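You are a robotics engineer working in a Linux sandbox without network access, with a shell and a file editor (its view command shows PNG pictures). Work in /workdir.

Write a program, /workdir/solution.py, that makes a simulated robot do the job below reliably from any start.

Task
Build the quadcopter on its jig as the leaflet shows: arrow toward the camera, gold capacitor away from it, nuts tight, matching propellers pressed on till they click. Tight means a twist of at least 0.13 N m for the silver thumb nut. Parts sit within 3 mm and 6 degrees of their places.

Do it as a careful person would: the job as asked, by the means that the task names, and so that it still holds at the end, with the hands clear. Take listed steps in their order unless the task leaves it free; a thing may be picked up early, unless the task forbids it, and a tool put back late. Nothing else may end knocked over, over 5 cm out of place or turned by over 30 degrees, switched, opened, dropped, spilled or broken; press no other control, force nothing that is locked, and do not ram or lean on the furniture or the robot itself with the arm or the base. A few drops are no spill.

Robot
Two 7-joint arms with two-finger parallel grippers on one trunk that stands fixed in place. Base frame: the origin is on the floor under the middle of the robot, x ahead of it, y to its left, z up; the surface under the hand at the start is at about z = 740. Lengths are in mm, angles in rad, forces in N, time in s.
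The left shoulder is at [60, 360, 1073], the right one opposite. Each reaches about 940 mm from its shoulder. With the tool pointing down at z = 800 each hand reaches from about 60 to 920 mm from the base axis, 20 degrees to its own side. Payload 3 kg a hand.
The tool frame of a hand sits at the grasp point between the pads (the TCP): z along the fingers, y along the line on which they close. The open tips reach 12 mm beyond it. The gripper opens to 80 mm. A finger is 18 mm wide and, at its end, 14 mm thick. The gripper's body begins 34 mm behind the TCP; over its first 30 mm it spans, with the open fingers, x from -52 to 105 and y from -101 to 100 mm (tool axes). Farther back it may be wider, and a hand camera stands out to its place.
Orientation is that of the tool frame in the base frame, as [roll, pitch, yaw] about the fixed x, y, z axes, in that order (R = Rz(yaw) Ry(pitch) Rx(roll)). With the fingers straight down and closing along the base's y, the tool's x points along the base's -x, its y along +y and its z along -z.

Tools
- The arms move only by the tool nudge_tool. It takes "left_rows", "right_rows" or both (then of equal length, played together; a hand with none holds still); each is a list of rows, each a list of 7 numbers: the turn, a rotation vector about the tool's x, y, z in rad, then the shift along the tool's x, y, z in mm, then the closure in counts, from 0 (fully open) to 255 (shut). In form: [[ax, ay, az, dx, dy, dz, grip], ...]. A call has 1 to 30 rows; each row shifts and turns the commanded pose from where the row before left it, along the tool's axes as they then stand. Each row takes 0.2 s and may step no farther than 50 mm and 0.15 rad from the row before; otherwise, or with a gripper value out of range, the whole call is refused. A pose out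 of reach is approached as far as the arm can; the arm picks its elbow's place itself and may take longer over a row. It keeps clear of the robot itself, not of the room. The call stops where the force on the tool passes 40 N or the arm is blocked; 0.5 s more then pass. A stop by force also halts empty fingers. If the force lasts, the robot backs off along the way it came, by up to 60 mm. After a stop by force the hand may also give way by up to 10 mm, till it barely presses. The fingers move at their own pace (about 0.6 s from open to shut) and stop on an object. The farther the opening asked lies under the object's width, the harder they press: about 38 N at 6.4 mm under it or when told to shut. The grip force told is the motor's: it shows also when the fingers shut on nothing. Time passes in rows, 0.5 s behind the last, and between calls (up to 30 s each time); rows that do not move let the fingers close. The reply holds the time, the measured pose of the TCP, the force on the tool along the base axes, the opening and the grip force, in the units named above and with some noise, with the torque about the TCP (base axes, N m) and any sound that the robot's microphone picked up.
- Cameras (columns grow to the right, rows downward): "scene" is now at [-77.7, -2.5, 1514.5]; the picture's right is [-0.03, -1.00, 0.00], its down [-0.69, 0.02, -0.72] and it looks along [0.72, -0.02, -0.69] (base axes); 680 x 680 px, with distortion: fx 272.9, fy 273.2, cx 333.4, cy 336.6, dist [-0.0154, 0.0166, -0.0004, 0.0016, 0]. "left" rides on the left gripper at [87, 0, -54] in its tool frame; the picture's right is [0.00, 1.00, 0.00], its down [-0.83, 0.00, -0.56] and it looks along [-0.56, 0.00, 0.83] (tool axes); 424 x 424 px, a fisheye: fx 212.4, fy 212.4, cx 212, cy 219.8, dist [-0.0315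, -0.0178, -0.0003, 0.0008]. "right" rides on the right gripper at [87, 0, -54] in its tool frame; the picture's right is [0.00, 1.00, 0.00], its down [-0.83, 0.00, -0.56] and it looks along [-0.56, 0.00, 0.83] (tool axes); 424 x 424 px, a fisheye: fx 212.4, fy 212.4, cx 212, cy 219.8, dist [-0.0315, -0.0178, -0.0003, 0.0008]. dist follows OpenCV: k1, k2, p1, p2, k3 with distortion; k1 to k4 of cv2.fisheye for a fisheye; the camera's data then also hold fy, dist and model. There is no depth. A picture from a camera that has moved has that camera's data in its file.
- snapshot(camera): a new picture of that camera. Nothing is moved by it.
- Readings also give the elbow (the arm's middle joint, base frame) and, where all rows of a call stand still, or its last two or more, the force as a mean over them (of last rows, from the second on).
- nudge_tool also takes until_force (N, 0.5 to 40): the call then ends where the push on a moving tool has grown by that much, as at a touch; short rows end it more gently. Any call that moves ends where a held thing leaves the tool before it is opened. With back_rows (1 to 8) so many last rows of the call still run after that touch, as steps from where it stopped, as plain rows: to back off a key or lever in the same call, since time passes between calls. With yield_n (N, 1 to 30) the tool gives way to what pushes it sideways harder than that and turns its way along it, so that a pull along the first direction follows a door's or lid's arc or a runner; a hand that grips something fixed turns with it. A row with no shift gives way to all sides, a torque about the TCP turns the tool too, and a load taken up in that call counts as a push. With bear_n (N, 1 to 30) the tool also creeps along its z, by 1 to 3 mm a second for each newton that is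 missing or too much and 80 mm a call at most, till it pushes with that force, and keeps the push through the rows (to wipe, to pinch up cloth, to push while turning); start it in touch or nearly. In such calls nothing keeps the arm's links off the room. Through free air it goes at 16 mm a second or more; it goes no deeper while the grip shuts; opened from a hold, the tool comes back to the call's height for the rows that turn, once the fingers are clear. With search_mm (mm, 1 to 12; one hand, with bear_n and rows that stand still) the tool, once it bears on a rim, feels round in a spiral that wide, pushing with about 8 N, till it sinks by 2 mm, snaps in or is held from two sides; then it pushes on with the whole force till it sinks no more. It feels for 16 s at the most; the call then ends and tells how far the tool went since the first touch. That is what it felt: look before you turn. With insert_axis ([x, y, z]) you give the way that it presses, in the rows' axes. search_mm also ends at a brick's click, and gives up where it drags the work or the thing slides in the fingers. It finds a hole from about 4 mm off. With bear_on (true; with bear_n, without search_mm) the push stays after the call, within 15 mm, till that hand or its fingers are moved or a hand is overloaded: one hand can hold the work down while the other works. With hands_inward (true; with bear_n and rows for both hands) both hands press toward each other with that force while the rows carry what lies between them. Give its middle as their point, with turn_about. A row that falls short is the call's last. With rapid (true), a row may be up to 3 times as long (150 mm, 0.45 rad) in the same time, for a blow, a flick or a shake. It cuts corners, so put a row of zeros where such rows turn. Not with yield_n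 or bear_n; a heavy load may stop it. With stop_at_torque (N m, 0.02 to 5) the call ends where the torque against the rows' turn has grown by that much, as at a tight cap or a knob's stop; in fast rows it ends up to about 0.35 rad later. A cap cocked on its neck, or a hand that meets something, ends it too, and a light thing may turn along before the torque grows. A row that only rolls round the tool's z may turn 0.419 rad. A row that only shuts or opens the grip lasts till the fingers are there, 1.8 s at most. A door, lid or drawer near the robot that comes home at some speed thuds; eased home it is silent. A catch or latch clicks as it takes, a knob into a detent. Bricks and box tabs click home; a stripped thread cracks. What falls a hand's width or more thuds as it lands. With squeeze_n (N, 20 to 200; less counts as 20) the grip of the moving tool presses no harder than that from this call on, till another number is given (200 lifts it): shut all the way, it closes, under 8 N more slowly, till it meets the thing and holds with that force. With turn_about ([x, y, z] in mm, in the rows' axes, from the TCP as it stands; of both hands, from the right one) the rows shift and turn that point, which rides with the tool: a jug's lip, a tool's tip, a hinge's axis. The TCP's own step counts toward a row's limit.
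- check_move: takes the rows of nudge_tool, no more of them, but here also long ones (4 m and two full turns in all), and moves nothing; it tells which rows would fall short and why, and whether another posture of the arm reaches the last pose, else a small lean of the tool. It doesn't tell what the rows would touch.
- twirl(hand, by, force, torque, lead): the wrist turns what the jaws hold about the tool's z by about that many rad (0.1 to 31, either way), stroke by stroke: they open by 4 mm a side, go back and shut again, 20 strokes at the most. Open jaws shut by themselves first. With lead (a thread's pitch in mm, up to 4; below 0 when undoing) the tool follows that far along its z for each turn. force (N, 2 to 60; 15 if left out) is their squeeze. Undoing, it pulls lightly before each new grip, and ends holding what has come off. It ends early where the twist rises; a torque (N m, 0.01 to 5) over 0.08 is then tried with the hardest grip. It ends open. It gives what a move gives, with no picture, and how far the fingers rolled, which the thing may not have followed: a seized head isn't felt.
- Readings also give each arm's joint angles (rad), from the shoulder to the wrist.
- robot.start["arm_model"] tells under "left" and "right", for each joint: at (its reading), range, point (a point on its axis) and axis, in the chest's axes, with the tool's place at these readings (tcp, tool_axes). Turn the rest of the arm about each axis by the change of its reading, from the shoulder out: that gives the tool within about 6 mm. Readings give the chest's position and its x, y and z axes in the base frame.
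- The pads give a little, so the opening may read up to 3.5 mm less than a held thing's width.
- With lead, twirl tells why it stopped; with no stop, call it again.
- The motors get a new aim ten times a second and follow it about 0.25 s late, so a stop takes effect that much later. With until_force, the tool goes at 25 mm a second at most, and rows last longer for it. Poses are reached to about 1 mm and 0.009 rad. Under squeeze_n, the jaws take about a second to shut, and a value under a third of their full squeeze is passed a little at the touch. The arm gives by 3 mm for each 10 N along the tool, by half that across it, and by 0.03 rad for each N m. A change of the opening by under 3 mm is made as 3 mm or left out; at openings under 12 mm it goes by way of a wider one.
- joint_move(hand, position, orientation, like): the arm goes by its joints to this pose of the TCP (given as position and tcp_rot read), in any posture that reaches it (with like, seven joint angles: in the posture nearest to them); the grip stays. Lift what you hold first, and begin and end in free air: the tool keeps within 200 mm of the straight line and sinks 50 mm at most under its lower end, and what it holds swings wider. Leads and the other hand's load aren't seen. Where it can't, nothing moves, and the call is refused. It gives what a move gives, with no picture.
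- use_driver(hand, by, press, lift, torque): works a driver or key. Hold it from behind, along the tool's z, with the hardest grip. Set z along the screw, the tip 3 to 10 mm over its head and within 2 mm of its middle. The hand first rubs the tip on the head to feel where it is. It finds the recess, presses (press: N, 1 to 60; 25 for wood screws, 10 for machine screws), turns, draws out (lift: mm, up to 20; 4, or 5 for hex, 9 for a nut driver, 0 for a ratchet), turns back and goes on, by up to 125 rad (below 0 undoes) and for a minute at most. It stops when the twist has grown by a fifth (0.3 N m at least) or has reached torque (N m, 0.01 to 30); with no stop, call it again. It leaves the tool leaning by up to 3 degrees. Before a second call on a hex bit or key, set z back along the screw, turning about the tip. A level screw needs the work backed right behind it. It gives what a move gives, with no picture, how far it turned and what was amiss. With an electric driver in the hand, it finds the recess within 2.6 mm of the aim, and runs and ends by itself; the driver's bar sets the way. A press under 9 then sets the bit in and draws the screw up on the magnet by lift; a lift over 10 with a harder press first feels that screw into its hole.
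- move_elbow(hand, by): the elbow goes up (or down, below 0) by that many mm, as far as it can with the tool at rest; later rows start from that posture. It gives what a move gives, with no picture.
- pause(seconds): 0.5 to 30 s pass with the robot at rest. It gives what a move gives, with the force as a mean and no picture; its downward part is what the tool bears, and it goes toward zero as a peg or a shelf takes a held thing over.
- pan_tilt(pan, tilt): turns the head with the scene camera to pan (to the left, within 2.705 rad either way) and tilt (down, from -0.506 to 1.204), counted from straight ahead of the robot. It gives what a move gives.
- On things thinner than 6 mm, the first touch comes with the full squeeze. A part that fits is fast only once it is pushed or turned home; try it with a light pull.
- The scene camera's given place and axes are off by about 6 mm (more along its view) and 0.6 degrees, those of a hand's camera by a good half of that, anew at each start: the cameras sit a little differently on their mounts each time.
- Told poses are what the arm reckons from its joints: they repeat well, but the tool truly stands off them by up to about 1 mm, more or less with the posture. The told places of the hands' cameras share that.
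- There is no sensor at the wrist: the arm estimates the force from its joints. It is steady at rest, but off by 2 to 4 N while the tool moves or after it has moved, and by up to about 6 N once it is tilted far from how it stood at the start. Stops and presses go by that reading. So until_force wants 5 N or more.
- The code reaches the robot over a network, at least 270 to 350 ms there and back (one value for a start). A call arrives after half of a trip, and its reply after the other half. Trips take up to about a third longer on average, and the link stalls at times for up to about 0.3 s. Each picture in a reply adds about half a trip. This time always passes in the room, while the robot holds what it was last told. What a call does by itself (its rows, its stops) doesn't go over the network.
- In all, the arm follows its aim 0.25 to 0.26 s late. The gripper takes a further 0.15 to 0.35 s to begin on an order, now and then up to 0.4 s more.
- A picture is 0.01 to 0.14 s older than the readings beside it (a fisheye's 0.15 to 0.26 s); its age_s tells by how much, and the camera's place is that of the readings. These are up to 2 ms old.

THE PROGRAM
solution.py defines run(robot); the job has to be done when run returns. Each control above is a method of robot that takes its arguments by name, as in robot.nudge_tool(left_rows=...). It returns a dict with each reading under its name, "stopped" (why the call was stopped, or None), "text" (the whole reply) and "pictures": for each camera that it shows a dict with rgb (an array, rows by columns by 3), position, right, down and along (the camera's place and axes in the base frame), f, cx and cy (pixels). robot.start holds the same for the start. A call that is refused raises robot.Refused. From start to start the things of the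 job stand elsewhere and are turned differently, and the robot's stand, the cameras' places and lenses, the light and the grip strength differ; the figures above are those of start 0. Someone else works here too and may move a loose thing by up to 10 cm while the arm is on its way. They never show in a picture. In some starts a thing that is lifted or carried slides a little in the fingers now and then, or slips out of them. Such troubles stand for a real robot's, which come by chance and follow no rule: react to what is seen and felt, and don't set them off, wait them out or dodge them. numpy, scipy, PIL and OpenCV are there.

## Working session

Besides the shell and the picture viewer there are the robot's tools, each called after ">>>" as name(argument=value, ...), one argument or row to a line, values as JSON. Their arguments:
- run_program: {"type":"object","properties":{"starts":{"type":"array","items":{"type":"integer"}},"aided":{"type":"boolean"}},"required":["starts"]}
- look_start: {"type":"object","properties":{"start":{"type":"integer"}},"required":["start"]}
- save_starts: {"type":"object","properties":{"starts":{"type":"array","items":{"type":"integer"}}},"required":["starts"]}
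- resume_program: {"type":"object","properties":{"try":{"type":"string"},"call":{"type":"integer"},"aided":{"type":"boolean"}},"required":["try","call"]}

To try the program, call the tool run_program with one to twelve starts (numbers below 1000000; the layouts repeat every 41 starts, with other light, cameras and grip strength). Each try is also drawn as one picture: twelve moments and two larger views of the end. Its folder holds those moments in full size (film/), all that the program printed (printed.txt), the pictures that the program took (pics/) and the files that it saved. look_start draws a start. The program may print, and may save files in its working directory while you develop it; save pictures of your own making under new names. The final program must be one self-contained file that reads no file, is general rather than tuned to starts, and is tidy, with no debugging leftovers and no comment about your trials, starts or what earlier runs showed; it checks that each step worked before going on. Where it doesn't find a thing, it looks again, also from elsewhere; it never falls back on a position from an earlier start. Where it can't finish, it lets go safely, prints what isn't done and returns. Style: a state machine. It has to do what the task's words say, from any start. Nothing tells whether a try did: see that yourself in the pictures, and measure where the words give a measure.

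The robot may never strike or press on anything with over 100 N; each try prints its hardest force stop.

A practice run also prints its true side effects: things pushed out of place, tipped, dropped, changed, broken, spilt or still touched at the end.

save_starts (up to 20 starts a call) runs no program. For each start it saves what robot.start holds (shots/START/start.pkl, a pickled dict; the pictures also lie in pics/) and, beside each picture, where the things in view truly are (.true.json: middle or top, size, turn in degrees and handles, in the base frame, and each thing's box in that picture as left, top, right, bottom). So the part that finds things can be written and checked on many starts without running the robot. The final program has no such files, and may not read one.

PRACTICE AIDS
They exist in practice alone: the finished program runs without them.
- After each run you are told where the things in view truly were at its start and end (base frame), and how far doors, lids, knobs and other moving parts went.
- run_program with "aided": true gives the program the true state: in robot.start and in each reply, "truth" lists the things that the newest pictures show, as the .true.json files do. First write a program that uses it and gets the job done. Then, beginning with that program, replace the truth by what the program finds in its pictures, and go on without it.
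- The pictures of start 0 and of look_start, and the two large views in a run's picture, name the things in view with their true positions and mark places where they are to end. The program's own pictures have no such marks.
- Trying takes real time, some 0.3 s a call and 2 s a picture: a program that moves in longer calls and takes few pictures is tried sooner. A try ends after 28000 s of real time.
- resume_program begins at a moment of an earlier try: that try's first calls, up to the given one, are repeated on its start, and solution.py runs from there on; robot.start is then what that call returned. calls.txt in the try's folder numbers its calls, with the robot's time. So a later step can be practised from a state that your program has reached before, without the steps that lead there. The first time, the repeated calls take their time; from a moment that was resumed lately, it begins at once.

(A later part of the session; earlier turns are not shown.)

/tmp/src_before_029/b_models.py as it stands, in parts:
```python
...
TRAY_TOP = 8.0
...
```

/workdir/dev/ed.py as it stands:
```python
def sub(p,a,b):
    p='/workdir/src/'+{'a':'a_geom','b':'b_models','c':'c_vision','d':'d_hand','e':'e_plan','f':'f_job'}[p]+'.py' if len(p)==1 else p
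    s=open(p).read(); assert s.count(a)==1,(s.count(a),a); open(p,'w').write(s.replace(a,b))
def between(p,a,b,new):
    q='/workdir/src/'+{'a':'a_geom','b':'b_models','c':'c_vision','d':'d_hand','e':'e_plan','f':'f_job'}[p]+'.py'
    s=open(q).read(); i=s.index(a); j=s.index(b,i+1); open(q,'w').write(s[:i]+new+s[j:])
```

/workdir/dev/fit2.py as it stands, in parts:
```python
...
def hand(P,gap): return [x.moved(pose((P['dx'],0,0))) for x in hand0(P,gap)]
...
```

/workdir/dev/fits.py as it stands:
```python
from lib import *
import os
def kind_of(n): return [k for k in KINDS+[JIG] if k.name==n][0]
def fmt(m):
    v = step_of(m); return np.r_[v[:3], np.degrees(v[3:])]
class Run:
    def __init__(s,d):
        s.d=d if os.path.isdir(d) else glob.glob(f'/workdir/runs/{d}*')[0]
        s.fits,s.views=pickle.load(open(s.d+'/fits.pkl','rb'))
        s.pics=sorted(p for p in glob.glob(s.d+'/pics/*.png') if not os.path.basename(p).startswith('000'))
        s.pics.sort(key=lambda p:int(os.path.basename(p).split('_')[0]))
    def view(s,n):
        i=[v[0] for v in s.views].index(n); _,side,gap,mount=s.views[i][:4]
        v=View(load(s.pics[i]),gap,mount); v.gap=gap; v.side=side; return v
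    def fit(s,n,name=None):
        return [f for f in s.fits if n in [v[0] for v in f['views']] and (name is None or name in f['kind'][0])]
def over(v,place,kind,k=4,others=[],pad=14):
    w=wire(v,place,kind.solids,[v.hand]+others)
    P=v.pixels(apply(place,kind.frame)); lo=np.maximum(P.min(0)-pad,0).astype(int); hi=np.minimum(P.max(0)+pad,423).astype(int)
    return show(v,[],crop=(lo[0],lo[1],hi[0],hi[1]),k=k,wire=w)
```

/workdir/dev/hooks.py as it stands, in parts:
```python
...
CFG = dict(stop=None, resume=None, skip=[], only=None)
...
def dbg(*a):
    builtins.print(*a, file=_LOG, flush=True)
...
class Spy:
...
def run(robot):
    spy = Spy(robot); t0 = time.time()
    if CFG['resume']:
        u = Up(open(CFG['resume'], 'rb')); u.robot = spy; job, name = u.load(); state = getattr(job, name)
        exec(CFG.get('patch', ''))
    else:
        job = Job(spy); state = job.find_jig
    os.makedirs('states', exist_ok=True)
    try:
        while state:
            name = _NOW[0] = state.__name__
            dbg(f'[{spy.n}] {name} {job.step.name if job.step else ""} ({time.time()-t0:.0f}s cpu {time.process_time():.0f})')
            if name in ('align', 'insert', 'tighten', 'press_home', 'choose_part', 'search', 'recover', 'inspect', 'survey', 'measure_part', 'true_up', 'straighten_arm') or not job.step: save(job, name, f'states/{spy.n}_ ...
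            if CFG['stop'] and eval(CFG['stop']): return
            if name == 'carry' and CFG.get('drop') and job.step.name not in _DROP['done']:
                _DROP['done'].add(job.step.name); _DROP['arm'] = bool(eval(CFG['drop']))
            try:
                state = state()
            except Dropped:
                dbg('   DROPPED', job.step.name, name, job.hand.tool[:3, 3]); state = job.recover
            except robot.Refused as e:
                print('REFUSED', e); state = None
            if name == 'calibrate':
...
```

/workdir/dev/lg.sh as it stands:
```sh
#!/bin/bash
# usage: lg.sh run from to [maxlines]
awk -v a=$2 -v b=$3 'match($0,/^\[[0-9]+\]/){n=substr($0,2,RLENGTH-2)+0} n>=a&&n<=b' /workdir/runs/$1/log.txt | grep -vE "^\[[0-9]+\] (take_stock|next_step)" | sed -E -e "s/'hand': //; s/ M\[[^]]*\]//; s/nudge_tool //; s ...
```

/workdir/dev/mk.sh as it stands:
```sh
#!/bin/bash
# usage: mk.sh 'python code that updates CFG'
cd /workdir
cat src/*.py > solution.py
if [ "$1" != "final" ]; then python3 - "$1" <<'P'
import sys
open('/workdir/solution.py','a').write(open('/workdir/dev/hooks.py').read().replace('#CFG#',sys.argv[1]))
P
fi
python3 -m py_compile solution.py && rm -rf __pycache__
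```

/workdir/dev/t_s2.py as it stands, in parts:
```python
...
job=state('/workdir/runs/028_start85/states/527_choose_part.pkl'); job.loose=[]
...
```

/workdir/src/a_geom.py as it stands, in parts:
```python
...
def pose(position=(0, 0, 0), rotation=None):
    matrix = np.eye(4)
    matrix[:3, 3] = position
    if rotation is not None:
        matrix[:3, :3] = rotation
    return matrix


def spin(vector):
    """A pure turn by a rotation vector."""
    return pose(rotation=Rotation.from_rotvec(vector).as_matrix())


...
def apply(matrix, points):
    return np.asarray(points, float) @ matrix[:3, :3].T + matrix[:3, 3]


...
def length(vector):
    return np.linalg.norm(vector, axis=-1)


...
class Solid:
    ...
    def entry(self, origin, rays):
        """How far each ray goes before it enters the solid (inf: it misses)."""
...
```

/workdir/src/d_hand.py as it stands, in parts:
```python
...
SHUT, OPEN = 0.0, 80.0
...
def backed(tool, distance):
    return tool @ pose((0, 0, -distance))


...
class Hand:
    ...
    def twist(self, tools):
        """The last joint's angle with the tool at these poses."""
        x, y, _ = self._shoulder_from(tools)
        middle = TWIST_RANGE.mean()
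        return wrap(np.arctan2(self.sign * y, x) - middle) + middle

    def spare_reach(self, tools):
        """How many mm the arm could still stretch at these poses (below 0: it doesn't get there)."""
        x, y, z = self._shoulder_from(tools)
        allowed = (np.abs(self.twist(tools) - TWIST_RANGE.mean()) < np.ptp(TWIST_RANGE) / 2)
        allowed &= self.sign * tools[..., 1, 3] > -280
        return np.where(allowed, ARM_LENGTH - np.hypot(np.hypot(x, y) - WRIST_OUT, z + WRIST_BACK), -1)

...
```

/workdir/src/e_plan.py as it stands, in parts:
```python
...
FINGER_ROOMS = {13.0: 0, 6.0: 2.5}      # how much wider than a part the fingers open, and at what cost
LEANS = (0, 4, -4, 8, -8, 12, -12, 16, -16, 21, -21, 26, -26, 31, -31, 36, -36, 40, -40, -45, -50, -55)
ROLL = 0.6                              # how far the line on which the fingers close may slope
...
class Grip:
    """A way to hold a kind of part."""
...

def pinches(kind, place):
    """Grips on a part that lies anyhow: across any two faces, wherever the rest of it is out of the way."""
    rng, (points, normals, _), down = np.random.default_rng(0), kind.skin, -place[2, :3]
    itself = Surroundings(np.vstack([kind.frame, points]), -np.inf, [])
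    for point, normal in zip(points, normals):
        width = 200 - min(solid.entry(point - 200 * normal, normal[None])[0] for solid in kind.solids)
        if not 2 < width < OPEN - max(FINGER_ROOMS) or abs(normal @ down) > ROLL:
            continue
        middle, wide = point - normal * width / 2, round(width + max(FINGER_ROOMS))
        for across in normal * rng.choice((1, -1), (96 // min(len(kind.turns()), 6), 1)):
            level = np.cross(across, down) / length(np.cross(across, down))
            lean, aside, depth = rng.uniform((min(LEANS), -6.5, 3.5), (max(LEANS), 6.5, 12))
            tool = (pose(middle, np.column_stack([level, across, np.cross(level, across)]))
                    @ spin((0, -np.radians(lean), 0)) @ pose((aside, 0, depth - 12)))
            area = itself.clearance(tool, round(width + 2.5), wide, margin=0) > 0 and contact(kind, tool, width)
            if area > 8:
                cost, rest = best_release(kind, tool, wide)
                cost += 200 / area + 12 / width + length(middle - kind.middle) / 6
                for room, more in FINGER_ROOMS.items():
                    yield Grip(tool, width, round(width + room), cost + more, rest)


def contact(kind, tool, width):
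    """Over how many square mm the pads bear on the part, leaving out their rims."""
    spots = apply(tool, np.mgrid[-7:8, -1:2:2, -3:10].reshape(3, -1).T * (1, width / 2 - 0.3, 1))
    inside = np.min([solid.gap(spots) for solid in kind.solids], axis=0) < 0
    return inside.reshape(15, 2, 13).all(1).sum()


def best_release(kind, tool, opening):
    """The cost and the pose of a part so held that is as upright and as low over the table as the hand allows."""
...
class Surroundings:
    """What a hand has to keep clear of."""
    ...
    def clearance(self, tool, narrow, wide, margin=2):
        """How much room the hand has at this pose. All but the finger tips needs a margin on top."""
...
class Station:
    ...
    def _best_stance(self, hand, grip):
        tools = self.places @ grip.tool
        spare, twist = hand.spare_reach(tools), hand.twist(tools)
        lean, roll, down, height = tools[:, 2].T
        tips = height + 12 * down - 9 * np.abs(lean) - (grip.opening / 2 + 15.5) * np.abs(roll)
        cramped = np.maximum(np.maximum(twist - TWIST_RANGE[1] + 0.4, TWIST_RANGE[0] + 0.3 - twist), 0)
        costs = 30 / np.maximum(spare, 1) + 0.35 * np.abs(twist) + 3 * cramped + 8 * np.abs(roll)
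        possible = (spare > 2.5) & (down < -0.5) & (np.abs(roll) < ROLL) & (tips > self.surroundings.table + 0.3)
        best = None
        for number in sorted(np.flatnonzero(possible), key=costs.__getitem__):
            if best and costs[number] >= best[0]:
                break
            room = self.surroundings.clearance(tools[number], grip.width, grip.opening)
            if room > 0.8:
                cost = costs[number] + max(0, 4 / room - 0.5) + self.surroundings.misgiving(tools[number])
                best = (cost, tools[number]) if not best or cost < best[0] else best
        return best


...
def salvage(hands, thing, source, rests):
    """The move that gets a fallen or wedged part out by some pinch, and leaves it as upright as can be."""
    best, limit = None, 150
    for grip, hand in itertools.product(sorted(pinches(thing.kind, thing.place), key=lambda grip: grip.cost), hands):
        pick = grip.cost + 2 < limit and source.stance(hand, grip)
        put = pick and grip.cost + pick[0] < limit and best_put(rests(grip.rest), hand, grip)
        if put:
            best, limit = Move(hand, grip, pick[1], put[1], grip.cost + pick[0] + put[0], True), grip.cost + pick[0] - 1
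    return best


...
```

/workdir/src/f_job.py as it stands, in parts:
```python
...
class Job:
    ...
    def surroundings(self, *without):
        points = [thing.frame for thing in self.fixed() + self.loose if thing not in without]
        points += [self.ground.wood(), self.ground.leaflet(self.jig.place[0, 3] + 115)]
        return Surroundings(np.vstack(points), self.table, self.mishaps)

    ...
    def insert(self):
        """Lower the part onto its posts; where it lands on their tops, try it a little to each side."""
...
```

```bash
cd /workdir && sed -n '1,4p;330,334p' runs/028_start87/calls.txt | cut -c1-200; cat dev/st.py; cat runs/030_start85/printed.txt | head
```

```text
1 3.7 s nudge_tool
2 4.7 s nudge_tool
3 7.9 s nudge_tool
4 9.0 s nudge_tool
330 646.6 s nudge_tool
331 648.3 s nudge_tool
332 648.6 s snapshot
333 652.0 s nudge_tool
334 653.0 s nudge_tool
from fits import *
src=open('/workdir/dev/hooks.py').read()
exec(src[src.index('class Up('):src.index('def save(')])
def state(path):
    u=Up(open(path,'rb')); u.robot=None; return u.load()[0]
def states(d,name='choose_part'):
    return sorted(glob.glob(glob.glob(f'/workdir/runs/{d}*')[0]+f'/states/*_{name}.pkl'),key=lambda p:int(os.path.basename(p).split('_')[0]))
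def gmap(job,extra=()):
    g=job.ground; im=np.dstack([g.shares['wood'],g.shares['paper'],g.shares['table']]); im=cv2.resize((im*200).astype(np.uint8),None,fx=2,fy=2,interpolation=0)
    for pts,col in [(job.obstacles()[::3],(255,255,255))]+list(extra):
        c=((pts[:,:2]-g.points[0,0,:2])/2.5+1).astype(int); ok=(c>=0).all(1)&(c<im.shape[:2]).all(1); c=c[ok&(pts[:,2]>752)] if col==(255,255,255) else c[ok]; im[c[:,0],c[:,1]]=col
    return im[::-1,::-1]
near left nut: the part slipped out of the fingers
```

```bash
cd /workdir && python3 - <<'P'
import sys; sys.path.insert(0,'dev')
from ed import *
sub('/workdir/dev/hooks.py',"""    spy = Spy(robot); t0 = time.time()
    if CFG['resume']:""","""    if CFG.get('auto'):
        c = [(abs(float(l.split()[1]) - robot.start['clock']), r, int(l.split()[0])) for r in CFG['auto'] for l in open(f'/workdir/runs/{r}/calls.txt') if l[0].isdigit() and os.path.exists(f"/workdir/runs/{r}/states/{l.split()[0]}_{CFG.get('state', 'choose_part')}.pkl")]
        _, r, n = min(c); CFG.update(call0=n, resume=f"/workdir/runs/{r}/states/{n}_{CFG.get('state', 'choose_part')}.pkl"); dbg('AUTO', min(c))
    spy = Spy(robot); t0 = time.time(); first = None
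    if CFG['resume']:""")
sub('/workdir/dev/hooks.py',"""            if CFG['stop'] and eval(CFG['stop']): return
""","""            if name == 'measure_part' and first is None: first = job.step
            if CFG['stop'] and eval(CFG['stop']): return
""")
P
dev/mk.sh "CFG.update(auto=['028_start87'], drop='True', spin=(0.6,0.9), stop=\"name=='tighten' or first and first.part\")"
```

```text
(no output)
```

>>> resume_program(
  try="028_start87",
  call=208,
  aided=true,
)

```text
start 87: the program ran to its end; ended at 1038 s after 288 calls; force stops 0; side effects: none; picture: runs/031_start87/film.png
truly, at the start (base frame, mm): orange motor arm middle [638.0, 448.0, 778.0], turned -2.0 degrees; green motor arm middle [635.0, 388.0, 778.0], turned -2.0 degrees; orange motor arm middle [630.0, 269.0, 778.0], turned -2.0 degrees; green motor arm middle [633.0, 329.0, 778.0], turned -2.0 degrees; speed controller middle [815.0, -273.0, 763.0], turned -93.0 degrees; flight controller middle [901.0, -278.0, 763.0], turned -93.0 degrees; top plate middle [855.0, -401.0, 765.0], turned -93.0 degrees; red sleeve middle [732.0, -254.0, 763.0], turned -93.0 degrees; red sleeve middle [729.0, -314.0, 763.0], turned -93.0 degrees; red sleeve middle [726.0, -374.0, 763.0], turned -93.0 degrees; red sleeve middle [723.0, -434.0, 763.0], turned -93.0 degrees; small orange propeller middle [895.0, 349.0, 750.0], turned 1.0 degrees; small green propeller middle [807.0, 434.0, 750.0], turned 29.0 degrees; small orange propeller middle [910.0, 161.0, 750.0], turned 16.0 degrees; small green propeller middle [756.0, 152.0, 750.0], turned -29.0 degrees; silver thumb nut middle [667.0, -251.0, 755.0], turned 177.0 degrees
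truly, at the end (base frame, mm): orange motor arm middle [697.0, 53.0, 779.0], turned 135.0 degrees; green motor arm middle [696.0, -54.0, 779.0], turned -135.0 degrees; orange motor arm middle [804.0, -55.0, 779.0], turned -45.0 degrees; green motor arm middle [804.0, 53.0, 779.0], turned 45.0 degrees; speed controller middle [754.0, -1.0, 774.0], turned -90.0 degrees; flight controller middle [750.0, -1.0, 783.0], turned -90.0 degrees; top plate middle [855.0, -401.0, 765.0], turned -93.0 degrees; red sleeve middle [752.0, -122.0, 746.0], turned -4.0 degrees; red sleeve middle [782.0, 31.0, 784.0], turned -78.0 degrees; red sleeve middle [726.0, -374.0, 763.0], turned -93.0 degrees; red sleeve middle [723.0, -434.0, 763.0], turned -93.0 degrees; small orange propeller middle [895.0, 349.0, 750.0], turned 1.0 degrees; small green propeller middle [807.0, 434.0, 750.0], turned 29.0 degrees; small orange propeller middle [910.0, 161.0, 750.0], turned 16.0 degrees; small green propeller middle [756.0, 152.0, 750.0], turned -29.0 degrees; silver thumb nut middle [667.0, -251.0, 755.0], turned 177.0 degrees
far left sleeve: the part slipped out of the fingers
far left sleeve: the part lies differently than it seemed
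far left sleeve: the part lies differently than it seemed
```

```bash
cd /workdir; W=190 dev/lg.sh 031_start87 200 300 80 | grep -v "refine \['jig"
```

```text
[208] choose_part far left sleeve
 plan right grip [ 1.66 0. -27.61 0. -12. 0. ] open 13 cost 7.0 twist -1 spare 158
[208] measure_part far left sleeve
 refine ['red sleeve'] [211, 213] d [ 0.07 -0.21 -0.56 0. 0. 2.35] at [ 731.78 -255.12 746.91 138.03] tilt 0 agreed 0.82
[213] grasp far left sleeve
 #215 {uf: 7.0} -> p[727.2, -255.9, 788.5] F[-0.7, -0.8, 2.8] g24.1/0.1 {}
 #216 {uf: 7.0} -> p[730.3, -255.5, 774.8] F[-0.3, 0.1, 2.7] g24.1/0.0 {}
 held [ 0.08 0.01 0.17 -0.01 0.03 -0.14] gap 11.2
[218] carry far left sleeve
 #222 {} -> p[730.5, -255.6, 897.7] F[1.4, 0.2, 0.2] g60.8/0.1 {'heard': 'thud'}
 INDUCED DROP at row 1 of 8 [ 730.07 -255.41 897.55]
 DROPPED far left sleeve carry [ 730.5 -255.6 897.7]
[222] recover far left sleeve
 PRINT far left sleeve: the part slipped out of the fingers
[224] search far left sleeve
 refine ['red sleeve'] [226, 228, 230, 232, 234, 236] d [ 2.25 0.4 -0.57 -0. -0. -0.32] at [ 738.17 -207.96 738.81 156.07] tilt 0 agreed 0.25
 refine ['red sleeve'] [226, 228, 230, 232, 234, 236] d [ 1.07 -0.64 0.63 -1.04 -2.25 -0.62] at [ 761.03 -200.32 743.79 -112.06] tilt 87 agreed 0.87
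 refine ['red sleeve'] [226, 228, 230, 232, 234, 236] d [-1.09 -1.19 0.38 -3.15 2.83 0.01] at [ 760.93 -200.42 743.87 -41.8 ] tilt 87 agreed 0.87
 refine ['red sleeve'] [226, 228, 230, 232, 234, 236] d [-0.45 -0.08 0.81 0.92 5.18 0.15] at [ 732.44 -209.66 745.28 38.87] tilt 93 agreed 0.86
 refine ['red sleeve'] [226, 228, 230, 232, 234, 236] d [-0.01 0.61 0.29 4.29 2.41 -4.64] at [ 732.45 -209.72 745.4 48.12] tilt 93 agreed 0.85
 refine ['red sleeve'] [226, 228, 230, 232, 234, 236] d [-0.34 0.44 0.53 4.6 3.94 -1.6 ] at [ 732.42 -209.64 745.44 60.89] tilt 93 agreed 0.85
 refine ['red sleeve'] [226, 228, 230, 232, 234, 236] d [ 0.15 0.56 0.45 6.25 2.69 -1.05] at [ 732.45 -209.66 745.39 63.77] tilt 93 agreed 0.85
 refine ['red sleeve'] [226, 228, 230, 232, 234, 236] d [-1.7 1.62 0.45 1.77 4.4 0.83] at [ 761.1 -200.35 743.85 33.8 ] tilt 87 agreed 0.88
 refine ['red sleeve'] [226, 228, 230, 232, 234, 236] d [-1.78 -0.01 0.52 -0.02 3.82 -2.75] at [ 761.08 -200.35 743.78 -12.84] tilt 87 agreed 0.88
 refine ['red sleeve'] [226, 228, 230, 232, 234, 236] d [ 1.65 0.18 1.08 0.74 -2.23 -1.07] at [ 761. -200.32 743.86 128.51] tilt 87 agreed 0.88
 refine ['red sleeve'] [226, 228, 230, 232, 234, 236] d [-0.31 0.61 0.81 -2.37 3.95 1.15] at [ 732.42 -209.65 745.56 -2.02] tilt 93 agreed 0.86
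 red sleeve [ 726.05 -375.12 747.17 56.92] tilt 0
 red sleeve [ 728.95 -315.05 746.98 120.47] tilt 0
 red sleeve [ 723.07 -434.97 747.47 150.48] tilt 0
 red sleeve [ 761.03 -200.32 743.79 -112.06] tilt 87
[236] choose_part far left sleeve
 plan right grip [ 5.88 9.33 -15.05 88.42 -19.73 -19.73] open 13 cost 67.6 ASIDE [ 748.65 -140. 756.61] twist 82 spare 80
[236] measure_part far left sleeve
 refine ['red sleeve'] [239, 241] d [ 0.98 0.27 0.21 0.88 -0.19 2.05] at [ 760.87 -201.05 744.08 -103.51] tilt 86 agreed 0.90
[241] grasp far left sleeve
 #243 {uf: 7.0} -> p[748.4, -206.2, 771.1] F[-0.7, 0.6, 2.1] g43.0/0.1 {}
 #244 {uf: 7.0} -> p[746.9, -205.0, 757.5] F[0.8, 0.2, 2.4] g43.0/0.1 {}
 held [-0.11 -0.01 0.28 -0.05 0.14 -0.12] gap 29.5
[246] set_down far left sleeve
 #248 {uf: 7.0} -> p[747.7, -140.4, 758.8] F[0.2, 0.2, 3.5] g29.5/35.7 {'stopped': 'r11 change'
[251] search far left sleeve
 refine ['red sleeve'] [256, 271] d [ 0.02 0.01 0.26 -0. 0. -0. ] at [781.82 31.52 768.49 -0.04] tilt 0 agreed 0.00
 refine ['red sleeve'] [253, 256, 259, 264, 267, 271] d [ 0.34 -0.14 -0.71 -0. -0. 0.01] at [ 749.42 -139.37 738.52 38.16] tilt 0 agreed 0.12
 refine ['red sleeve'] [253, 256, 259, 264, 267, 271] d [ 0.19 -0.67 -1.83 -32.33 7.22 0.85] at [ 750.08 -153.99 742.73 5.61] tilt 83 agreed 0.82
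 refine ['red sleeve'] [253, 256, 259, 264, 267, 271] d [-1.12 -0.47 0.48 -0.56 0.15 -0.51] at [ 748.86 -124.23 744.06 66.33] tilt 89 agreed 0.92
 refine ['red sleeve'] [253, 256, 259, 264, 267, 271] d [-1.8 -0.89 0.15 -1.09 2.68 -0.5 ] at [ 748.81 -124.21 744.1 58.34] tilt 89 agreed 0.90
 refine ['red sleeve'] [253, 256, 259, 264, 267, 271] d [-0.77 0.37 0.35 0.86 -0.28 -0.14] at [ 748.81 -124.2 744.09 85.55] tilt 89 agreed 0.90
 refine ['red sleeve'] [253, 256, 259, 264, 267, 271] d [-0.47 -0.2 0.2 1.66 -0.11 -1.2 ] at [ 750.17 -154.27 744.49 -102.43] tilt 91 agreed 0.90
 refine ['red sleeve'] [253, 256, 259, 264, 267, 271] d [-0.8 -0.3 0.28 0.21 0.08 0.85] at [ 750.18 -154.28 744.5 -87.82] tilt 91 agreed 0.90
 refine ['red sleeve'] [253, 256, 259, 264, 267, 271] d [ 0.36 -0.42 0.77 0.61 2.53 -0.68] at [ 750.19 -154.24 744.49 85.47] tilt 91 agreed 0.91
 refine ['red sleeve'] [253, 256, 259, 264, 267, 271] d [-0.36 -0.44 0.46 0.72 -1.18 1.44] at [ 750.18 -154.29 744.5 -98.1 ] tilt 91 agreed 0.90
 refine ['red sleeve'] [253, 256, 259, 264, 267, 271] d [ 0.38 -1.06 0.71 -1.26 0.79 -1.54] at [ 748.82 -124.2 744.07 -2.62] tilt 89 agreed 0.91
 refine ['red sleeve'] [253, 256, 259, 264, 267, 271] d [ 0.31 2.08 -0.09 3.17 -3.11 1.32] at [ 748.81 -124.22 744.09 -124.98] tilt 89 agreed 0.91
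 red sleeve [ 726.05 -375.12 747.17 56.92] tilt 0
 red sleeve [ 728.95 -315.05 746.98 120.47] tilt 0
 red sleeve [ 723.07 -434.97 747.47 150.48] tilt 0
 red sleeve [ 748.86 -124.23 744.06 66.33] tilt 89
[271] choose_part far left sleeve
 plan right grip [ -9.41 2.86 -15.05 -66.28 73.77 -73.77] open 13 cost 65.3 ASIDE [ 751.84 -140. 755.73] twist -164 spare 71
[271] measure_part far left sleeve
 refine ['red sleeve'] [273, 275] d [-2.56 0.31 0.79 -0.14 -0.78 -1.84] at [ 748.79 -124.29 742.74 60.32] tilt 91 agreed 0.79
[275] grasp far left sleeve
 #277 {uf: 7.0} -> p[748.8, -140.1, 769.4] F[0.0, -0.2, 2.4] g42.5/0.1 {}
 #278 {uf: 7.0} -> p[747.8, -139.8, 755.9] F[-1.3, 0.8, 3.6] g42.5/0.0 {}
 held [-0.25 0.02 0.56 0.14 0.12 0.01] gap 29.7
[280] set_down far left sleeve
 #284 {uf: 7.0} -> p[752.2, -139.9, 756.8] F[0.0, -0.7, 2.8] g29.7/35.3 {}
[286] search far left sleeve
 refine ['red sleeve'] [291, 299] d [-0.1 0.07 0.07 -0.01 -0.01 -0. ] at [781.7 31.59 768.31 -0.04] tilt 0 agreed 0.04
 refine ['red sleeve'] [288, 291, 293, 295, 297, 299] d [ 0.49 -1.21 1.75 0. 0. -0.11] at [ 751.27 -141.72 740.99 55.2 ] tilt 0 agreed 0.12
 refine ['red sleeve'] [288, 291, 293, 295, 297, 299] d [ -1.51 -1.46 -2.12 -31.94 10.59 4.87] at [ 751. -155.2 743.23 -4.42] tilt 84 agreed 0.86
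 refine ['red sleeve'] [288, 291, 293, 295, 297, 299] d [ 0.46 -0.52 0.31 2.24 0.1 -2.02] at [ 750.59 -125.26 744.19 -21.9 ] tilt 89 agreed 0.89
 refine ['red sleeve'] [288, 291, 293, 295, 297, 299] d [ 0.8 -0.9 0.47 -1.22 -1.64 -2.03] at [ 750.6 -125.25 744.28 -21.88] tilt 89 agreed 0.90
 refine ['red sleeve'] [288, 291, 293, 295, 297, 299] d [-0.63 0.16 0.15 -0.67 -0.46 -1.48] at [ 750.63 -125.28 744.23 75.58] tilt 89 agreed 0.90
 refine ['red sleeve'] [288, 291, 293, 295, 297, 299] d [ 0.45 -0.55 0.72 -0.84 0.67 2.4 ] at [ 750.98 -155.38 744.8 73.2 ] tilt 91 agreed 0.90
 refine ['red sleeve'] [288, 291, 293, 295, 297, 299] d [ 0.85 -0.34 0.64 -1.59 0.47 -1.56] at [ 750.97 -155.37 744.81 64.44] tilt 91 agreed 0.90
 refine ['red sleeve'] [288, 291, 293, 295, 297, 299] d [-0.36 -0.51 0.56 -0.31 -0.72 -1.11] at [ 751.01 -155.37 744.77 -94.84] tilt 91 agreed 0.89
 refine ['red sleeve'] [288, 291, 293, 295, 297, 299] d [ 0.57 -0.75 0.17 0.16 -4.08 -2.75] at [ 750.99 -155.35 744.81 -102.56] tilt 91 agreed 0.89
 refine ['red sleeve'] [288, 291, 293, 295, 297, 299] d [-0.16 -0.93 0.56 -1.53 0.22 0.34] at [ 750.62 -125.27 744.21 -15.94] tilt 89 agreed 0.89
 refine ['red sleeve'] [288, 291, 293, 295, 297, 299] d [ 0.88 2.83 0.71 5.14 -4.1 1.79] at [ 750.65 -125.28 744.24 -125.5 ] tilt 89 agreed 0.89
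```

```bash
cd /workdir && cat dev/t_salv.py dev/t_s2.py; W=190 dev/lg.sh 031_start87 299 600 80 | grep -v "refine\|red sleeve \[\|uf"
```

```text
from st import *
def test(job,thing,label=''):
    t0=time.time(); k=thing.kind; n=len(list(pinches(k,thing.place))); t1=time.time()
    m=salvage(job.hands,thing,Station(k,thing.place,job.surroundings(thing)),partial(job.rests,thing))
    s=f'{label} {k.name} at {thing.middle.round()} tilt {np.degrees(tilt_of(thing.place)):.0f} n{n} {t1-t0:.1f}+{time.time()-t1:.1f}s '
    if m:
        put=m.put@inv(m.grip.tool); la=lambda t:f'lean {np.degrees(np.arcsin(-t[2,0])):.0f} roll {np.degrees(np.arcsin(t[2,1])):.0f}'
        s+=f'{m.hand.side} w{m.grip.width:.1f}+{m.grip.opening-m.grip.width:.0f} at {apply(m.grip.tool,(0,0,6)).round()} cost {m.grip.cost:.0f}/{m.cost:.0f} pick {la(m.pick)} mis {np.degrees(length(step_of(inv(m.pick@inv(m.grip.tool))@k.like(thing.place,m.pick@inv(m.grip.tool)))[3:])):.0f} put {la(m.put)} {m.put[:3,3].round()} tilt {np.degrees(tilt_of(put)):.0f} fall {apply(put,k.frame)[:,2].min()-job.table:.0f}'
    print(s,flush=True); return m
if __name__=='__main__':
  for d in sys.argv[1:]:
    seen=[]
    for p in states(d):
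        job=state(p)
        for t in job.loose:
            if t.kind is job.step.kind and (tilt_of(t.place)>.02 or job.tries>=1 and length((t.middle-job.jig.middle)[:2])<130 and not job.is_seated(t)) and not any(length(t.middle-x)<3 and n==job.step.name for x,n in seen):
                seen.append((t.middle,job.step.name)); test(job,t,os.path.basename(p).split('_')[0])
from t_salv import *
def sketch(k,g):
    im=np.full((330,330,3),255,np.uint8); f=lambda p:(int(165+6*p[0]),int(150+6*p[1]))
    L=apply(inv(g.tool),k.frame); rng=np.random.default_rng(0)
    for s in k.solids:
        c=apply(inv(g.tool),s.corners); cv2.polylines(im,[cv2.convexHull(np.array([f(p) for p in c[:,[0,2]]]))],True,(150,150,150))
    for p in L:
        if abs(abs(p[1])-g.width/2)<.8: cv2.circle(im,f(p[[0,2]]),2,(255,0,0),-1)
    cv2.rectangle(im,f((-8.7,-4.7)),f((8.7,10.7)),(0,0,255),1); return im
ims=[]
job=state('/workdir/runs/028_start85/states/527_choose_part.pkl'); job.loose=[]
def lie(k,rot,at):
    p=pose((*at,0))@rot; return Thing(k,raised(p,job.table-apply(p,k.frame)[:,2].min()))
R=lambda a,b,c: flat(0,0,0,np.radians(c))@spin((0,np.radians(b),0))@spin((np.radians(a),0,0))
for k,rot in [(NUT,R(180,0,0)),(NUT,R(90,0,20)),(NUT,R(90,0,200)),(SLEEVE,R(90,0,50)),(ARMS['green'],R(90,0,70)),(ARMS['green'],R(141,0,90)),(ARMS['green'],R(180,-13,90)),(PROPELLERS['green'],R(90,0,80)),(PROPELLERS['green'],R(180,-12,80)),(PROPELLERS['green'],R(153,0,80)),(SPEED_CONTROLLER,R(180,0,30)),(FLIGHT_CONTROLLER,R(180,0,30)),(PLATE,R(162,0,0))]:
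    t=lie(k,rot,(590,-50*(k in ARMS.values())*-1)); job.loose=[t]; m=test(job,t)
    if m: ims.append(sketch(k,m.grip))
sheet(ims,5)
[299] choose_part far left sleeve
 plan right grip [ -0.97 -9.81 -18.95 -62.52 -56.67 -79.83] open 13 cost 57.8 ASIDE [ 745.14 -140. 764.77] twist -69 spare 64
[299] measure_part far left sleeve
 PRINT far left sleeve: the part lies differently than it seemed
[303] choose_part far left sleeve
 plan right grip [ -5.03 -6.13 -7.71 -120.54 -57.01 -76.21] open 13 cost 22.1 ASIDE [ 750. -146.6 764.59] twist -83 spare 85
[303] measure_part far left sleeve
 PRINT far left sleeve: the part lies differently than it seemed
[309] choose_part far left sleeve
 plan right grip [ -8.43 -0.83 -16.33 -124.26 -6.1 -124.52] open 13 cost 50.8 ASIDE [ 750. -147.3 759.92] twist -73 spare 71
[309] measure_part far left sleeve
[313] grasp far left sleeve
 held [-0.05 -0.03 0.04 -0.19 0.13 0.01] gap 10.1
[318] set_down far left sleeve
 #319 {} -> p[743.5, -145.2, 845.1] F[-0.3, 0.7, 1.9] g10.1/35.8 {'right hand out of reach, approached as far as the arm can': 'row 24 (row 24: the arm is stretched; short by 2.0 mm and 0.10
[323] search far left sleeve
[339] choose_part far left sleeve
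 plan right grip [ 0.36 -10.15 -15.05 -88.97 15.94 -15.94] open 13 cost 66.2 ASIDE [ 746.14 -140. 755.73] twist 16 spare 40
[339] measure_part far left sleeve
[345] grasp far left sleeve
 held [-0.26 -0.03 0.18 -0.24 0.26 0.14] gap 29.7
[352] set_down far left sleeve
[356] search far left sleeve
[371] choose_part far left sleeve
 plan right grip [ -5.1 6.21 -13.62 96.36 -45.58 97.65] open 13 cost 50.6 ASIDE [ 750. -145.68 761.66] twist -72 spare 73
[371] measure_part far left sleeve
[375] grasp far left sleeve
 held [-0.25 0.07 0.02 0.06 -0.13 -0.27] gap 10.4
[380] set_down far left sleeve
 #381 {} -> p[749.4, -143.3, 846.2] F[0.4, -0.3, -0.7] g10.4/36.0 {'right hand out of reach, approached as far as the arm can': 'row 19 (row 19: the arm is stretched; short by 1.0 mm and 0.0
 #385 {} -> p[734.5, -148.5, 817.1] F[-2.7, 1.2, 1.1] g24.5/0.0 {'right hand out of reach, approached as far as the arm can': 'row 1 (row 1: the arm is stretched; short by 11.0 mm and 0.0 ra
[385] search far left sleeve
```

```bash
cd /workdir && diff /tmp/src_before_029/e_plan.py src/e_plan.py | grep '^<' | cut -c3-; diff /tmp/src_before_029/f_job.py src/f_job.py | grep '^<' | cut -c3-; grep -l "slipped" runs/0[12]*/printed.txt | xargs grep -H "slipped" | cut -c1-120
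```

```text
            tool = tool_pose(tips, np.radians(heading), angle) @ pose((0, 0, -8))
    def clearance(self, tool, narrow, wide):
                room = min(room, apply(tool, solid.corners)[:, 2].min() - self.table) - 2
        tilt, options = tilt_of(place), [(0, place)]
        if tilt > 0.02:
            # The fingers need not match a fallen part exactly: they right it as they close, or the table does.
            if not kind.period:
                place = kind.like(place, flat(0, 0, 0, np.arctan2(place[1, 2], place[0, 2])) @ spin((0, tilt, 0)))
            options = [(20 * angle + lift, raised(righted(place, kind.middle, min(angle / tilt, 1)), lift))
                       for angle in (0, 0.2, 0.4) for lift in (0, 2.5, 5)]
        self.costs, self.places = map(np.array, zip(*[(extra, one @ turn) for extra, one in options
                                                      for turn in kind.turns()]))
        costs = self.costs + 30 / np.maximum(spare, 1) + 0.35 * np.abs(twist) + 3 * cramped + 8 * np.abs(roll)
        possible = (spare > 2.5) & (down < -0.5) & (np.abs(roll) < 0.6) & (tips > self.surroundings.table + 0.3)
def plan(choices, source, seat, rests, straight):
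    """The next move of a part: to its seat if it may go straight there, or to one of the rests (cheapest first)."""
    best = link(source, seat, choices, 60) if straight else None
    def rests(self, thing):
        for number, yaw in itertools.product(np.argsort(costs), np.arange(0, kind.period or 0.1, np.pi / 4)):
            place = flat(*spots[number], yaw) @ pose(-kind.middle * (1, 1, 0))
        lowest = min((np.vstack(bulk) @ tool[2, :3]).min() for tool in (hand.aim, goal))
        hand.move(raised(pick, 40))
        if hand.move(raised(pick, 14), pace=5, until_force=TOUCH) and hand.move(pick, pace=2, until_force=TOUCH):
        """Open the fingers a little, and lift the hand straight up."""
        self.hand.move(raised(self.hand.aim, 42), pace=14)
                        key=lambda thing: length((thing.place - target)[:2, 3]))
                self.move = plan(choices, source, seat, self.rests(self.thing), tilt_of(self.thing.place) < 0.02)
        above, surroundings = raised(move.pick, 45), self.surroundings()
        stances = (rest.stance(self.hand, self.move.grip) for rest in self.rests(self.thing))
        self.move.put = next(filter(None, stances), (0, self.move.pick))[1]
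        self.loose.append(self.thing)
        fits = [refine([view], place, solids, [], [0.3, 0.5, 0.3, 0.01, 0.01, 0.02], pads, (5, 3, 2))]
            slid, agreed = refine([view], raised(place, -slide), solids, [], [1, 0.5, 2, 0.01, 0.06, 0.02], pads)
        return stalls < 2
        if self.travel(hand, raised(move.pick, 40)) and self.take_hold():
runs/017_start61/printed.txt:near left propeller: the part slipped out of the fingers
runs/017_start71/printed.txt:near right motor arm: the part slipped out of the fingers
runs/027_start72/printed.txt:far right motor arm: the part slipped out of the fingers
runs/027_start75/printed.txt:far right motor arm: the part slipped out of the fingers
runs/028_start62/printed.txt:top plate: the part slipped out of the fingers
runs/028_start79/printed.txt:far left motor arm: the part slipped out of the fingers
runs/028_start79/printed.txt:far right motor arm: the part slipped out of the fingers
runs/028_start83/printed.txt:far right sleeve: the part slipped out of the fingers
runs/028_start84/printed.txt:far right motor arm: the part slipped out of the fingers
runs/028_start85/printed.txt:near left motor arm: the part slipped out of the fingers
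runs/028_start85/printed.txt:far left nut: the part slipped out of the fingers
runs/028_start85/printed.txt:near right nut: the part slipped out of the fingers
runs/028_start86/printed.txt:near left propeller: the part slipped out of the fingers
runs/028_start88/printed.txt:near left motor arm: the part slipped out of the fingers
runs/028_start88/printed.txt:far right sleeve: the part slipped out of the fingers
runs/028_start88/printed.txt:near right propeller: the part slipped out of the fingers
runs/029_start79/printed.txt:far right motor arm: the part slipped out of the fingers
```

```bash
cd /workdir && export OMP_NUM_THREADS=1 && python3 - <<'P'
import sys; sys.path.insert(0,'dev')
from ed import *
between('e',"def pinches(kind, place):","def contact(",'''def tip_height(tools, opening):
    """How low the open fingers reach at these poses."""
    lean, roll, down, height = tools[:, 2].T
    return height + 12 * down - 9 * np.abs(lean) - (opening / 2 + 15.5) * np.abs(roll)


def pinches(kind, place):
    """Grips on a part that lies anyhow: across any two faces, wherever the rest of it is out of the way."""
    rng, (points, normals, _), down, count = np.random.default_rng(0), kind.skin, -place[2, :3], 100000
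    widths = np.array([200 - min(solid.entry(point - 200 * normal, normal[None])[0] for solid in kind.solids)
                       for point, normal in zip(points, normals)])
    spot = rng.choice(np.flatnonzero((widths > 2) & (widths < 60) & (np.abs(normals @ down) < ROLL)), count)
    middles, widths = points[spot] - normals[spot] * widths[spot, None] / 2, widths[spot]
    across = normals[spot] * rng.choice((1, -1), (count, 1))
    level = np.cross(across, down) / length(np.cross(across, down))[:, None]
    tools = np.tile(np.eye(4), (count, 1, 1))
    tools[:, :3, :3] = (np.stack([level, across, np.cross(level, across)], -1) @ Rotation.from_rotvec(
        np.radians(rng.uniform(min(LEANS), max(LEANS), (count, 1))) * (0, -1, 0)).as_matrix())
    tools[:, :3, 3] = middles + (tools[:, :3, :3] @ rng.uniform((-6.5, 0, -8.5), (6.5, 0, 0), (count, 3))[..., None])[..., 0]
    afloat = tip_height(place @ tools, widths + 6) > apply(place, kind.frame)[:, 2].min() - TRAY_TOP * 0
    itself = Surroundings(np.vstack([kind.frame, points]), -np.inf, [])
    for tool, width, middle in itertools.islice(zip(tools[afloat], widths[afloat], middles[afloat]), 4000):
        wide = round(width + max(FINGER_ROOMS))
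        area = itself.clearance(tool, round(width + 2.5), wide, margin=0) > 0 and contact(kind, tool, width)
        if area > 8:
            cost, rest = best_release(kind, tool, wide)
            cost += 200 / area + 12 / width + length(middle - kind.middle) / 6
            for room, more in FINGER_ROOMS.items():
                yield Grip(tool, width, round(width + room), cost + more, rest)


''')
sub('e',"""        spare, twist = hand.spare_reach(tools), hand.twist(tools)
        lean, roll, down, height = tools[:, 2].T
        tips = height + 12 * down - 9 * np.abs(lean) - (grip.opening / 2 + 15.5) * np.abs(roll)
""","""        spare, twist = np.minimum(hand.spare_reach(tools), hand.spare_reach(backed(tools, 45))), hand.twist(tools)
        roll, down, tips = tools[:, 2, 1], tools[:, 2, 2], tip_height(tools, grip.opening)
""")
P
dev/mk.sh ""; cd dev; python3 t_salv.py 031_start87; python3 t_s2.py
```

```text
236 red sleeve at [ 747. -205.  745.] tilt 87 n7348 1.5+1.6s right w30.1+13 at [-5. -2. 15.] cost 56/66 pick lean -3 roll 3 mis 0 put lean 0 roll -0 [ 752. -140.  756.] tilt 90 fall 0
271 red sleeve at [ 750. -139.  744.] tilt 89 n7454 1.4+1.5s right w11.5+6 at [ 3.  0. 22.] cost 45/53 pick lean 1 roll 1 mis 0 put lean -55 roll 0 [ 750. -143.  767.] tilt 33 fall 0
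303 red sleeve at [ 751. -141.  747.] tilt 96 n6440 1.2+1.2s right w11.5+13 at [ 3. -3. 12.] cost 11/19 pick lean -49 roll -0 mis 0 put lean 35 roll 0 [ 743. -142.  764.] tilt 180 fall 0
339 red sleeve at [ 743. -131.  744.] tilt 90 n6734 1.3+1.3s right w30.1+13 at [-2. -3. 15.] cost 55/64 pick lean 8 roll -0 mis 0 put lean 0 roll -0 [ 749. -140.  756.] tilt 90 fall 0
404 red sleeve at [ 732. -130.  745.] tilt 89 n7820 1.5+1.5s right w30.1+13 at [-4.  1. 15.] cost 55/64 pick lean 4 roll 1 mis 0 put lean 0 roll 0 [ 750. -140.  756.] tilt 90 fall 0
437 red sleeve at [ 606. -213.  745.] tilt 90 n7836 1.4+1.5s left w30.1+13 at [-1.  4. 15.] cost 55/66 pick lean 2 roll -0 mis 0 put lean 15 roll 0 [ 610. -160.  756.] tilt 90 fall 0
476 red sleeve at [ 752. -123.  745.] tilt 90 n6396 1.2+1.3s right w11.5+13 at [ 3.  1. 12.] cost 43/54 pick lean -1 roll 2 mis 0 put lean -55 roll 0 [ 750. -145.  763.] tilt 144 fall 0
 thumb nut at [590.  -0. 748.] tilt 180 n2984 1.2+1.3s left w18.2+13 at [-0. -2.  4.] cost 69/77 pick lean -49 roll 0 mis 0 put lean 30 roll -0 [583.   0. 759.] tilt 101 fall 4
 thumb nut at [593.  -7. 749.] tilt 90 n2346 1.0+2.1s right w18.2+6 at [-0.  3.  8.] cost 24/36 pick lean 22 roll -6 mis 0 put lean -55 roll -0 [585. -15. 761.] tilt 13 fall 8
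 thumb nut at [587.   7. 749.] tilt 90 n2346 1.0+1.1s left w18.2+13 at [0. 4. 8.] cost 22/31 pick lean 23 roll 6 mis 0 put lean -50 roll -0 [581.   0. 758.] tilt 17 fall 4
 red sleeve at [602. -10. 746.] tilt 90 n7800 1.4+1.4s left w11.5+6 at [-0.  3. 18.] cost 46/57 pick lean -1 roll -6 mis 0 put lean -55 roll -0 [585. -20. 764.] tilt 36 fall 0
 green motor arm at [588.  -1. 754.] tilt 90 n4942 2.0+2.0s left w26.7+13 at [ 0. -2. 18.] cost 47/58 pick lean 0 roll -6 mis 0 put lean -55 roll -6 [585.  28. 766.] tilt 35 fall 0
 green motor arm at [600.   1. 754.] tilt 141 n188 1.1+3.3s left w26.7+13 at [ 3.  5. 14.] cost 75/88 pick lean 1 roll -17 mis 0 put lean 45 roll -14 [600.  69. 783.] tilt 98 fall 0
 green motor arm at [590.   6. 745.] tilt 167 n4234 1.7+10.4s right w26.7+6 at [ 1. -1. 15.] cost 67/80 pick lean -48 roll -10 mis 0 put lean 45 roll 21 [595. -30. 790.] tilt 74 fall 0
 green propeller at [600.  -2. 749.] tilt 90 n2572 1.4+1.6s right w18.9+13 at [1. 1. 9.] cost 51/62 pick lean 23 roll -0 mis 0 put lean 0 roll -30 [588. -16. 770.] tilt 60 fall 0
 green propeller at [590.   2. 751.] tilt 168 n1970 1.2+3.3s right w17.1+13 at [-2.  1.  1.] cost 68/79 pick lean -40 roll -6 mis 0 put lean 40 roll 23 [578. -25. 783.] tilt 85 fall 0
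 green propeller at [594.  -1. 750.] tilt 153 n388 1.0+1.6s left w17.1+6 at [-0. -0. -1.] cost 71/87 pick lean -28 roll -21 mis 0 put lean 35 roll -24 [577.   6. 774.] tilt 92 fall 0
 speed controller at [594.   2. 745.] tilt 180 n240 1.3+3.3s left w41.8+13 at [-2.  0.  2.] cost 81/92 pick lean -7 roll 0 mis 0 put lean 40 roll 0 [588.   0. 771.] tilt 133 fall 0
 flight controller at [590.  -0. 745.] tilt 180 n182 1.3+1.3s left w38.8+13 at [-0.  0.  3.] cost 75/84 pick lean 1 roll 0 mis 0 put lean -55 roll 0 [583.   0. 763.] tilt 124 fall 0
 top plate at [590.  -2. 751.] tilt 162 n0 1.1+1.0s 
```

```bash
cd /workdir && export OMP_NUM_THREADS=1 && python3 - <<'P'
import sys; sys.path.insert(0,'dev')
from ed import *
between('e',"def tip_height(","def contact(",'''def tip_height(tools, opening):
    """How low the open fingers reach at these poses."""
    lean, roll, down, height = tools[..., 2, :].T
    return height + 12 * down - 9 * np.abs(lean) - (opening / 2 + 15.5) * np.abs(roll)


def pinches(kind, place, table):
    """Grips on a part that lies anyhow: across any two faces, wherever the rest of it is out of the way."""
    rng, (points, normals, _), down = np.random.default_rng(0), kind.skin, -place[2, :3]
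    itself = Surroundings(np.vstack([kind.frame, points]), -np.inf, [])
    for point, normal in zip(points, normals):
        width = 200 - min(solid.entry(point - 200 * normal, normal[None])[0] for solid in kind.solids)
        if not 2 < width < OPEN - max(FINGER_ROOMS) or abs(normal @ down) > ROLL:
            continue
        middle, wide = point - normal * width / 2, round(width + max(FINGER_ROOMS))
        for across in normal * rng.choice((1, -1), (100, 1)):
            level = np.cross(across, down) / length(np.cross(across, down))
            lean, aside, depth = rng.uniform((min(LEANS), -6.5, 3.5), (max(LEANS), 6.5, 12))
            tool = (pose(middle, np.column_stack([level, across, np.cross(level, across)]))
                    @ spin((0, -np.radians(lean), 0)) @ pose((aside, 0, depth - 12)))
            tool = pose(down * min(tip_height(place @ tool, wide) - table - 0.4, 0)) @ tool
            area = contact(kind, tool, width)
            if area > 8 and itself.clearance(tool, round(width + 2.5), wide, margin=0) > 0:
                cost, rest = best_release(kind, tool, wide)
                cost += 200 / area + 12 / width + length(middle - kind.middle) / 6
                for room, more in FINGER_ROOMS.items():
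                    yield Grip(tool, width, round(width + room), cost + more, rest)


''')
sub('e',"""    for grip, hand in itertools.product(sorted(pinches(thing.kind, thing.place), key=lambda grip: grip.cost), hands):
""","""    choices = sorted(pinches(thing.kind, thing.place, source.surroundings.table), key=lambda grip: grip.cost)
    for grip, hand in itertools.product(choices, hands):
""")
sub('/workdir/dev/t_salv.py',"pinches(k,thing.place)","pinches(k,thing.place,job.table)")
P
dev/mk.sh ""; cd dev; python3 t_salv.py 031_start87; python3 t_s2.py
```

```text
236 red sleeve at [ 747. -205.  745.] tilt 87 n1230 1.7+1.8s right w30.1+13 at [-5. -1. 15.] cost 56/66 pick lean 4 roll 3 mis 0 put lean 0 roll 0 [ 753. -140.  756.] tilt 90 fall 0
271 red sleeve at [ 750. -139.  744.] tilt 89 n4208 2.2+2.6s right w11.5+13 at [ 3.  0. 14.] cost 43/53 pick lean 2 roll 1 mis 0 put lean -55 roll 0 [ 750. -148.  761.] tilt 32 fall 1
303 red sleeve at [ 751. -141.  747.] tilt 96 n2254 2.1+2.2s right w11.5+13 at [ 1. -2.  7.] cost 11/20 pick lean 26 roll 0 mis 0 put lean -56 roll -2 [ 750. -147.  767.] tilt 177 fall 0
339 red sleeve at [ 743. -131.  744.] tilt 90 n3912 2.3+2.3s right w30.1+13 at [ 1. -4. 15.] cost 55/64 pick lean -6 roll 0 mis 0 put lean 0 roll -0 [ 752. -140.  756.] tilt 90 fall 0
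404 red sleeve at [ 732. -130.  745.] tilt 89 n3952 2.2+2.6s right w11.5+13 at [-3. -0. 15.] cost 43/55 pick lean 0 roll -3 mis 0 put lean -55 roll -0 [ 750. -148.  761.] tilt 34 fall 0
437 red sleeve at [ 606. -213.  745.] tilt 90 n4072 2.0+2.1s left w30.1+13 at [-3.  2. 15.] cost 55/65 pick lean 2 roll -0 mis 0 put lean 15 roll 0 [ 606. -160.  755.] tilt 90 fall 0
476 red sleeve at [ 752. -123.  745.] tilt 90 n4420 2.3+2.4s right w11.5+13 at [ 3.  1. 10.] cost 43/52 pick lean 1 roll 2 mis 0 put lean -55 roll -0 [ 750. -145.  765.] tilt 146 fall 0
 thumb nut at [590.  -0. 748.] tilt 180 n16908 5.6+8.5s left w18.2+13 at [1. 0. 4.] cost 68/77 pick lean -49 roll 0 mis 0 put lean 30 roll -0 [583.  -0. 759.] tilt 101 fall 3
 thumb nut at [593.  -7. 749.] tilt 90 n5448 4.2+4.3s right w18.2+13 at [-0.  4. 11.] cost 19/30 pick lean 30 roll -6 mis 0 put lean -50 roll -0 [584. -14. 758.] tilt 10 fall 2
 thumb nut at [587.   7. 749.] tilt 90 n5448 4.3+4.3s left w18.2+13 at [0. 3. 8.] cost 20/30 pick lean 23 roll 6 mis 0 put lean -50 roll -0 [582.  -0. 758.] tilt 17 fall 4
 red sleeve at [602. -10. 746.] tilt 90 n4302 2.5+2.5s left w11.5+13 at [-0.  3. 20.] cost 45/54 pick lean 1 roll 6 mis 0 put lean -50 roll -0 [580. -20. 758.] tilt 141 fall 0
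 green motor arm at [588.  -1. 754.] tilt 90 n11014 8.1+8.1s left w26.7+13 at [ 0. -1. 19.] cost 47/57 pick lean 2 roll -6 mis 0 put lean -55 roll -6 [585.  28. 769.] tilt 33 fall 0
 green motor arm at [600.   1. 754.] tilt 141 n34 2.9+3.0s left w26.7+13 at [ 3.  5. 14.] cost 76/87 pick lean 5 roll -17 mis 0 put lean 55 roll -6 [612.  66. 798.] tilt 94 fall 0
 green motor arm at [590.   6. 745.] tilt 167 n6960 6.1+16.4s right w26.7+13 at [ 2. -3. 14.] cost 67/78 pick lean -46 roll -10 mis 0 put lean 45 roll 21 [594. -31. 791.] tilt 77 fall 0
 green propeller at [600.  -2. 749.] tilt 90 n852 1.5+1.7s right w18.9+13 at [-1.  0.  9.] cost 51/62 pick lean 18 roll -0 mis 0 put lean -5 roll -30 [587.   2. 771.] tilt 60 fall 0
 green propeller at [590.   2. 751.] tilt 168 n1080 1.6+1.9s left w16.9+13 at [-2.  0.  9.] cost 66/78 pick lean -38 roll -1 mis 0 put lean 55 roll 11 [585.   3. 801.] tilt 74 fall 0
 green propeller at [594.  -1. 750.] tilt 153 n22 1.3+1.7s left w17.1+13 at [-1. -1. -1.] cost 73/89 pick lean -21 roll -21 mis 0 put lean 35 roll -24 [576.   7. 773.] tilt 100 fall 0
 speed controller at [594.   2. 745.] tilt 180 n820 3.5+7.9s left w41.9+13 at [1. 0. 2.] cost 76/89 pick lean 8 roll -0 mis 0 put lean -55 roll 11 [584.  -2. 772.] tilt 115 fall 0
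 flight controller at [590.  -0. 745.] tilt 180 n1406 4.4+5.0s left w39.1+13 at [-7.  0.  2.] cost 74/83 pick lean 8 roll -0 mis 0 put lean -55 roll 0 [586.   0. 770.] tilt 117 fall -0
 top plate at [590.  -2. 751.] tilt 162 n0 1.7+1.6s 
```

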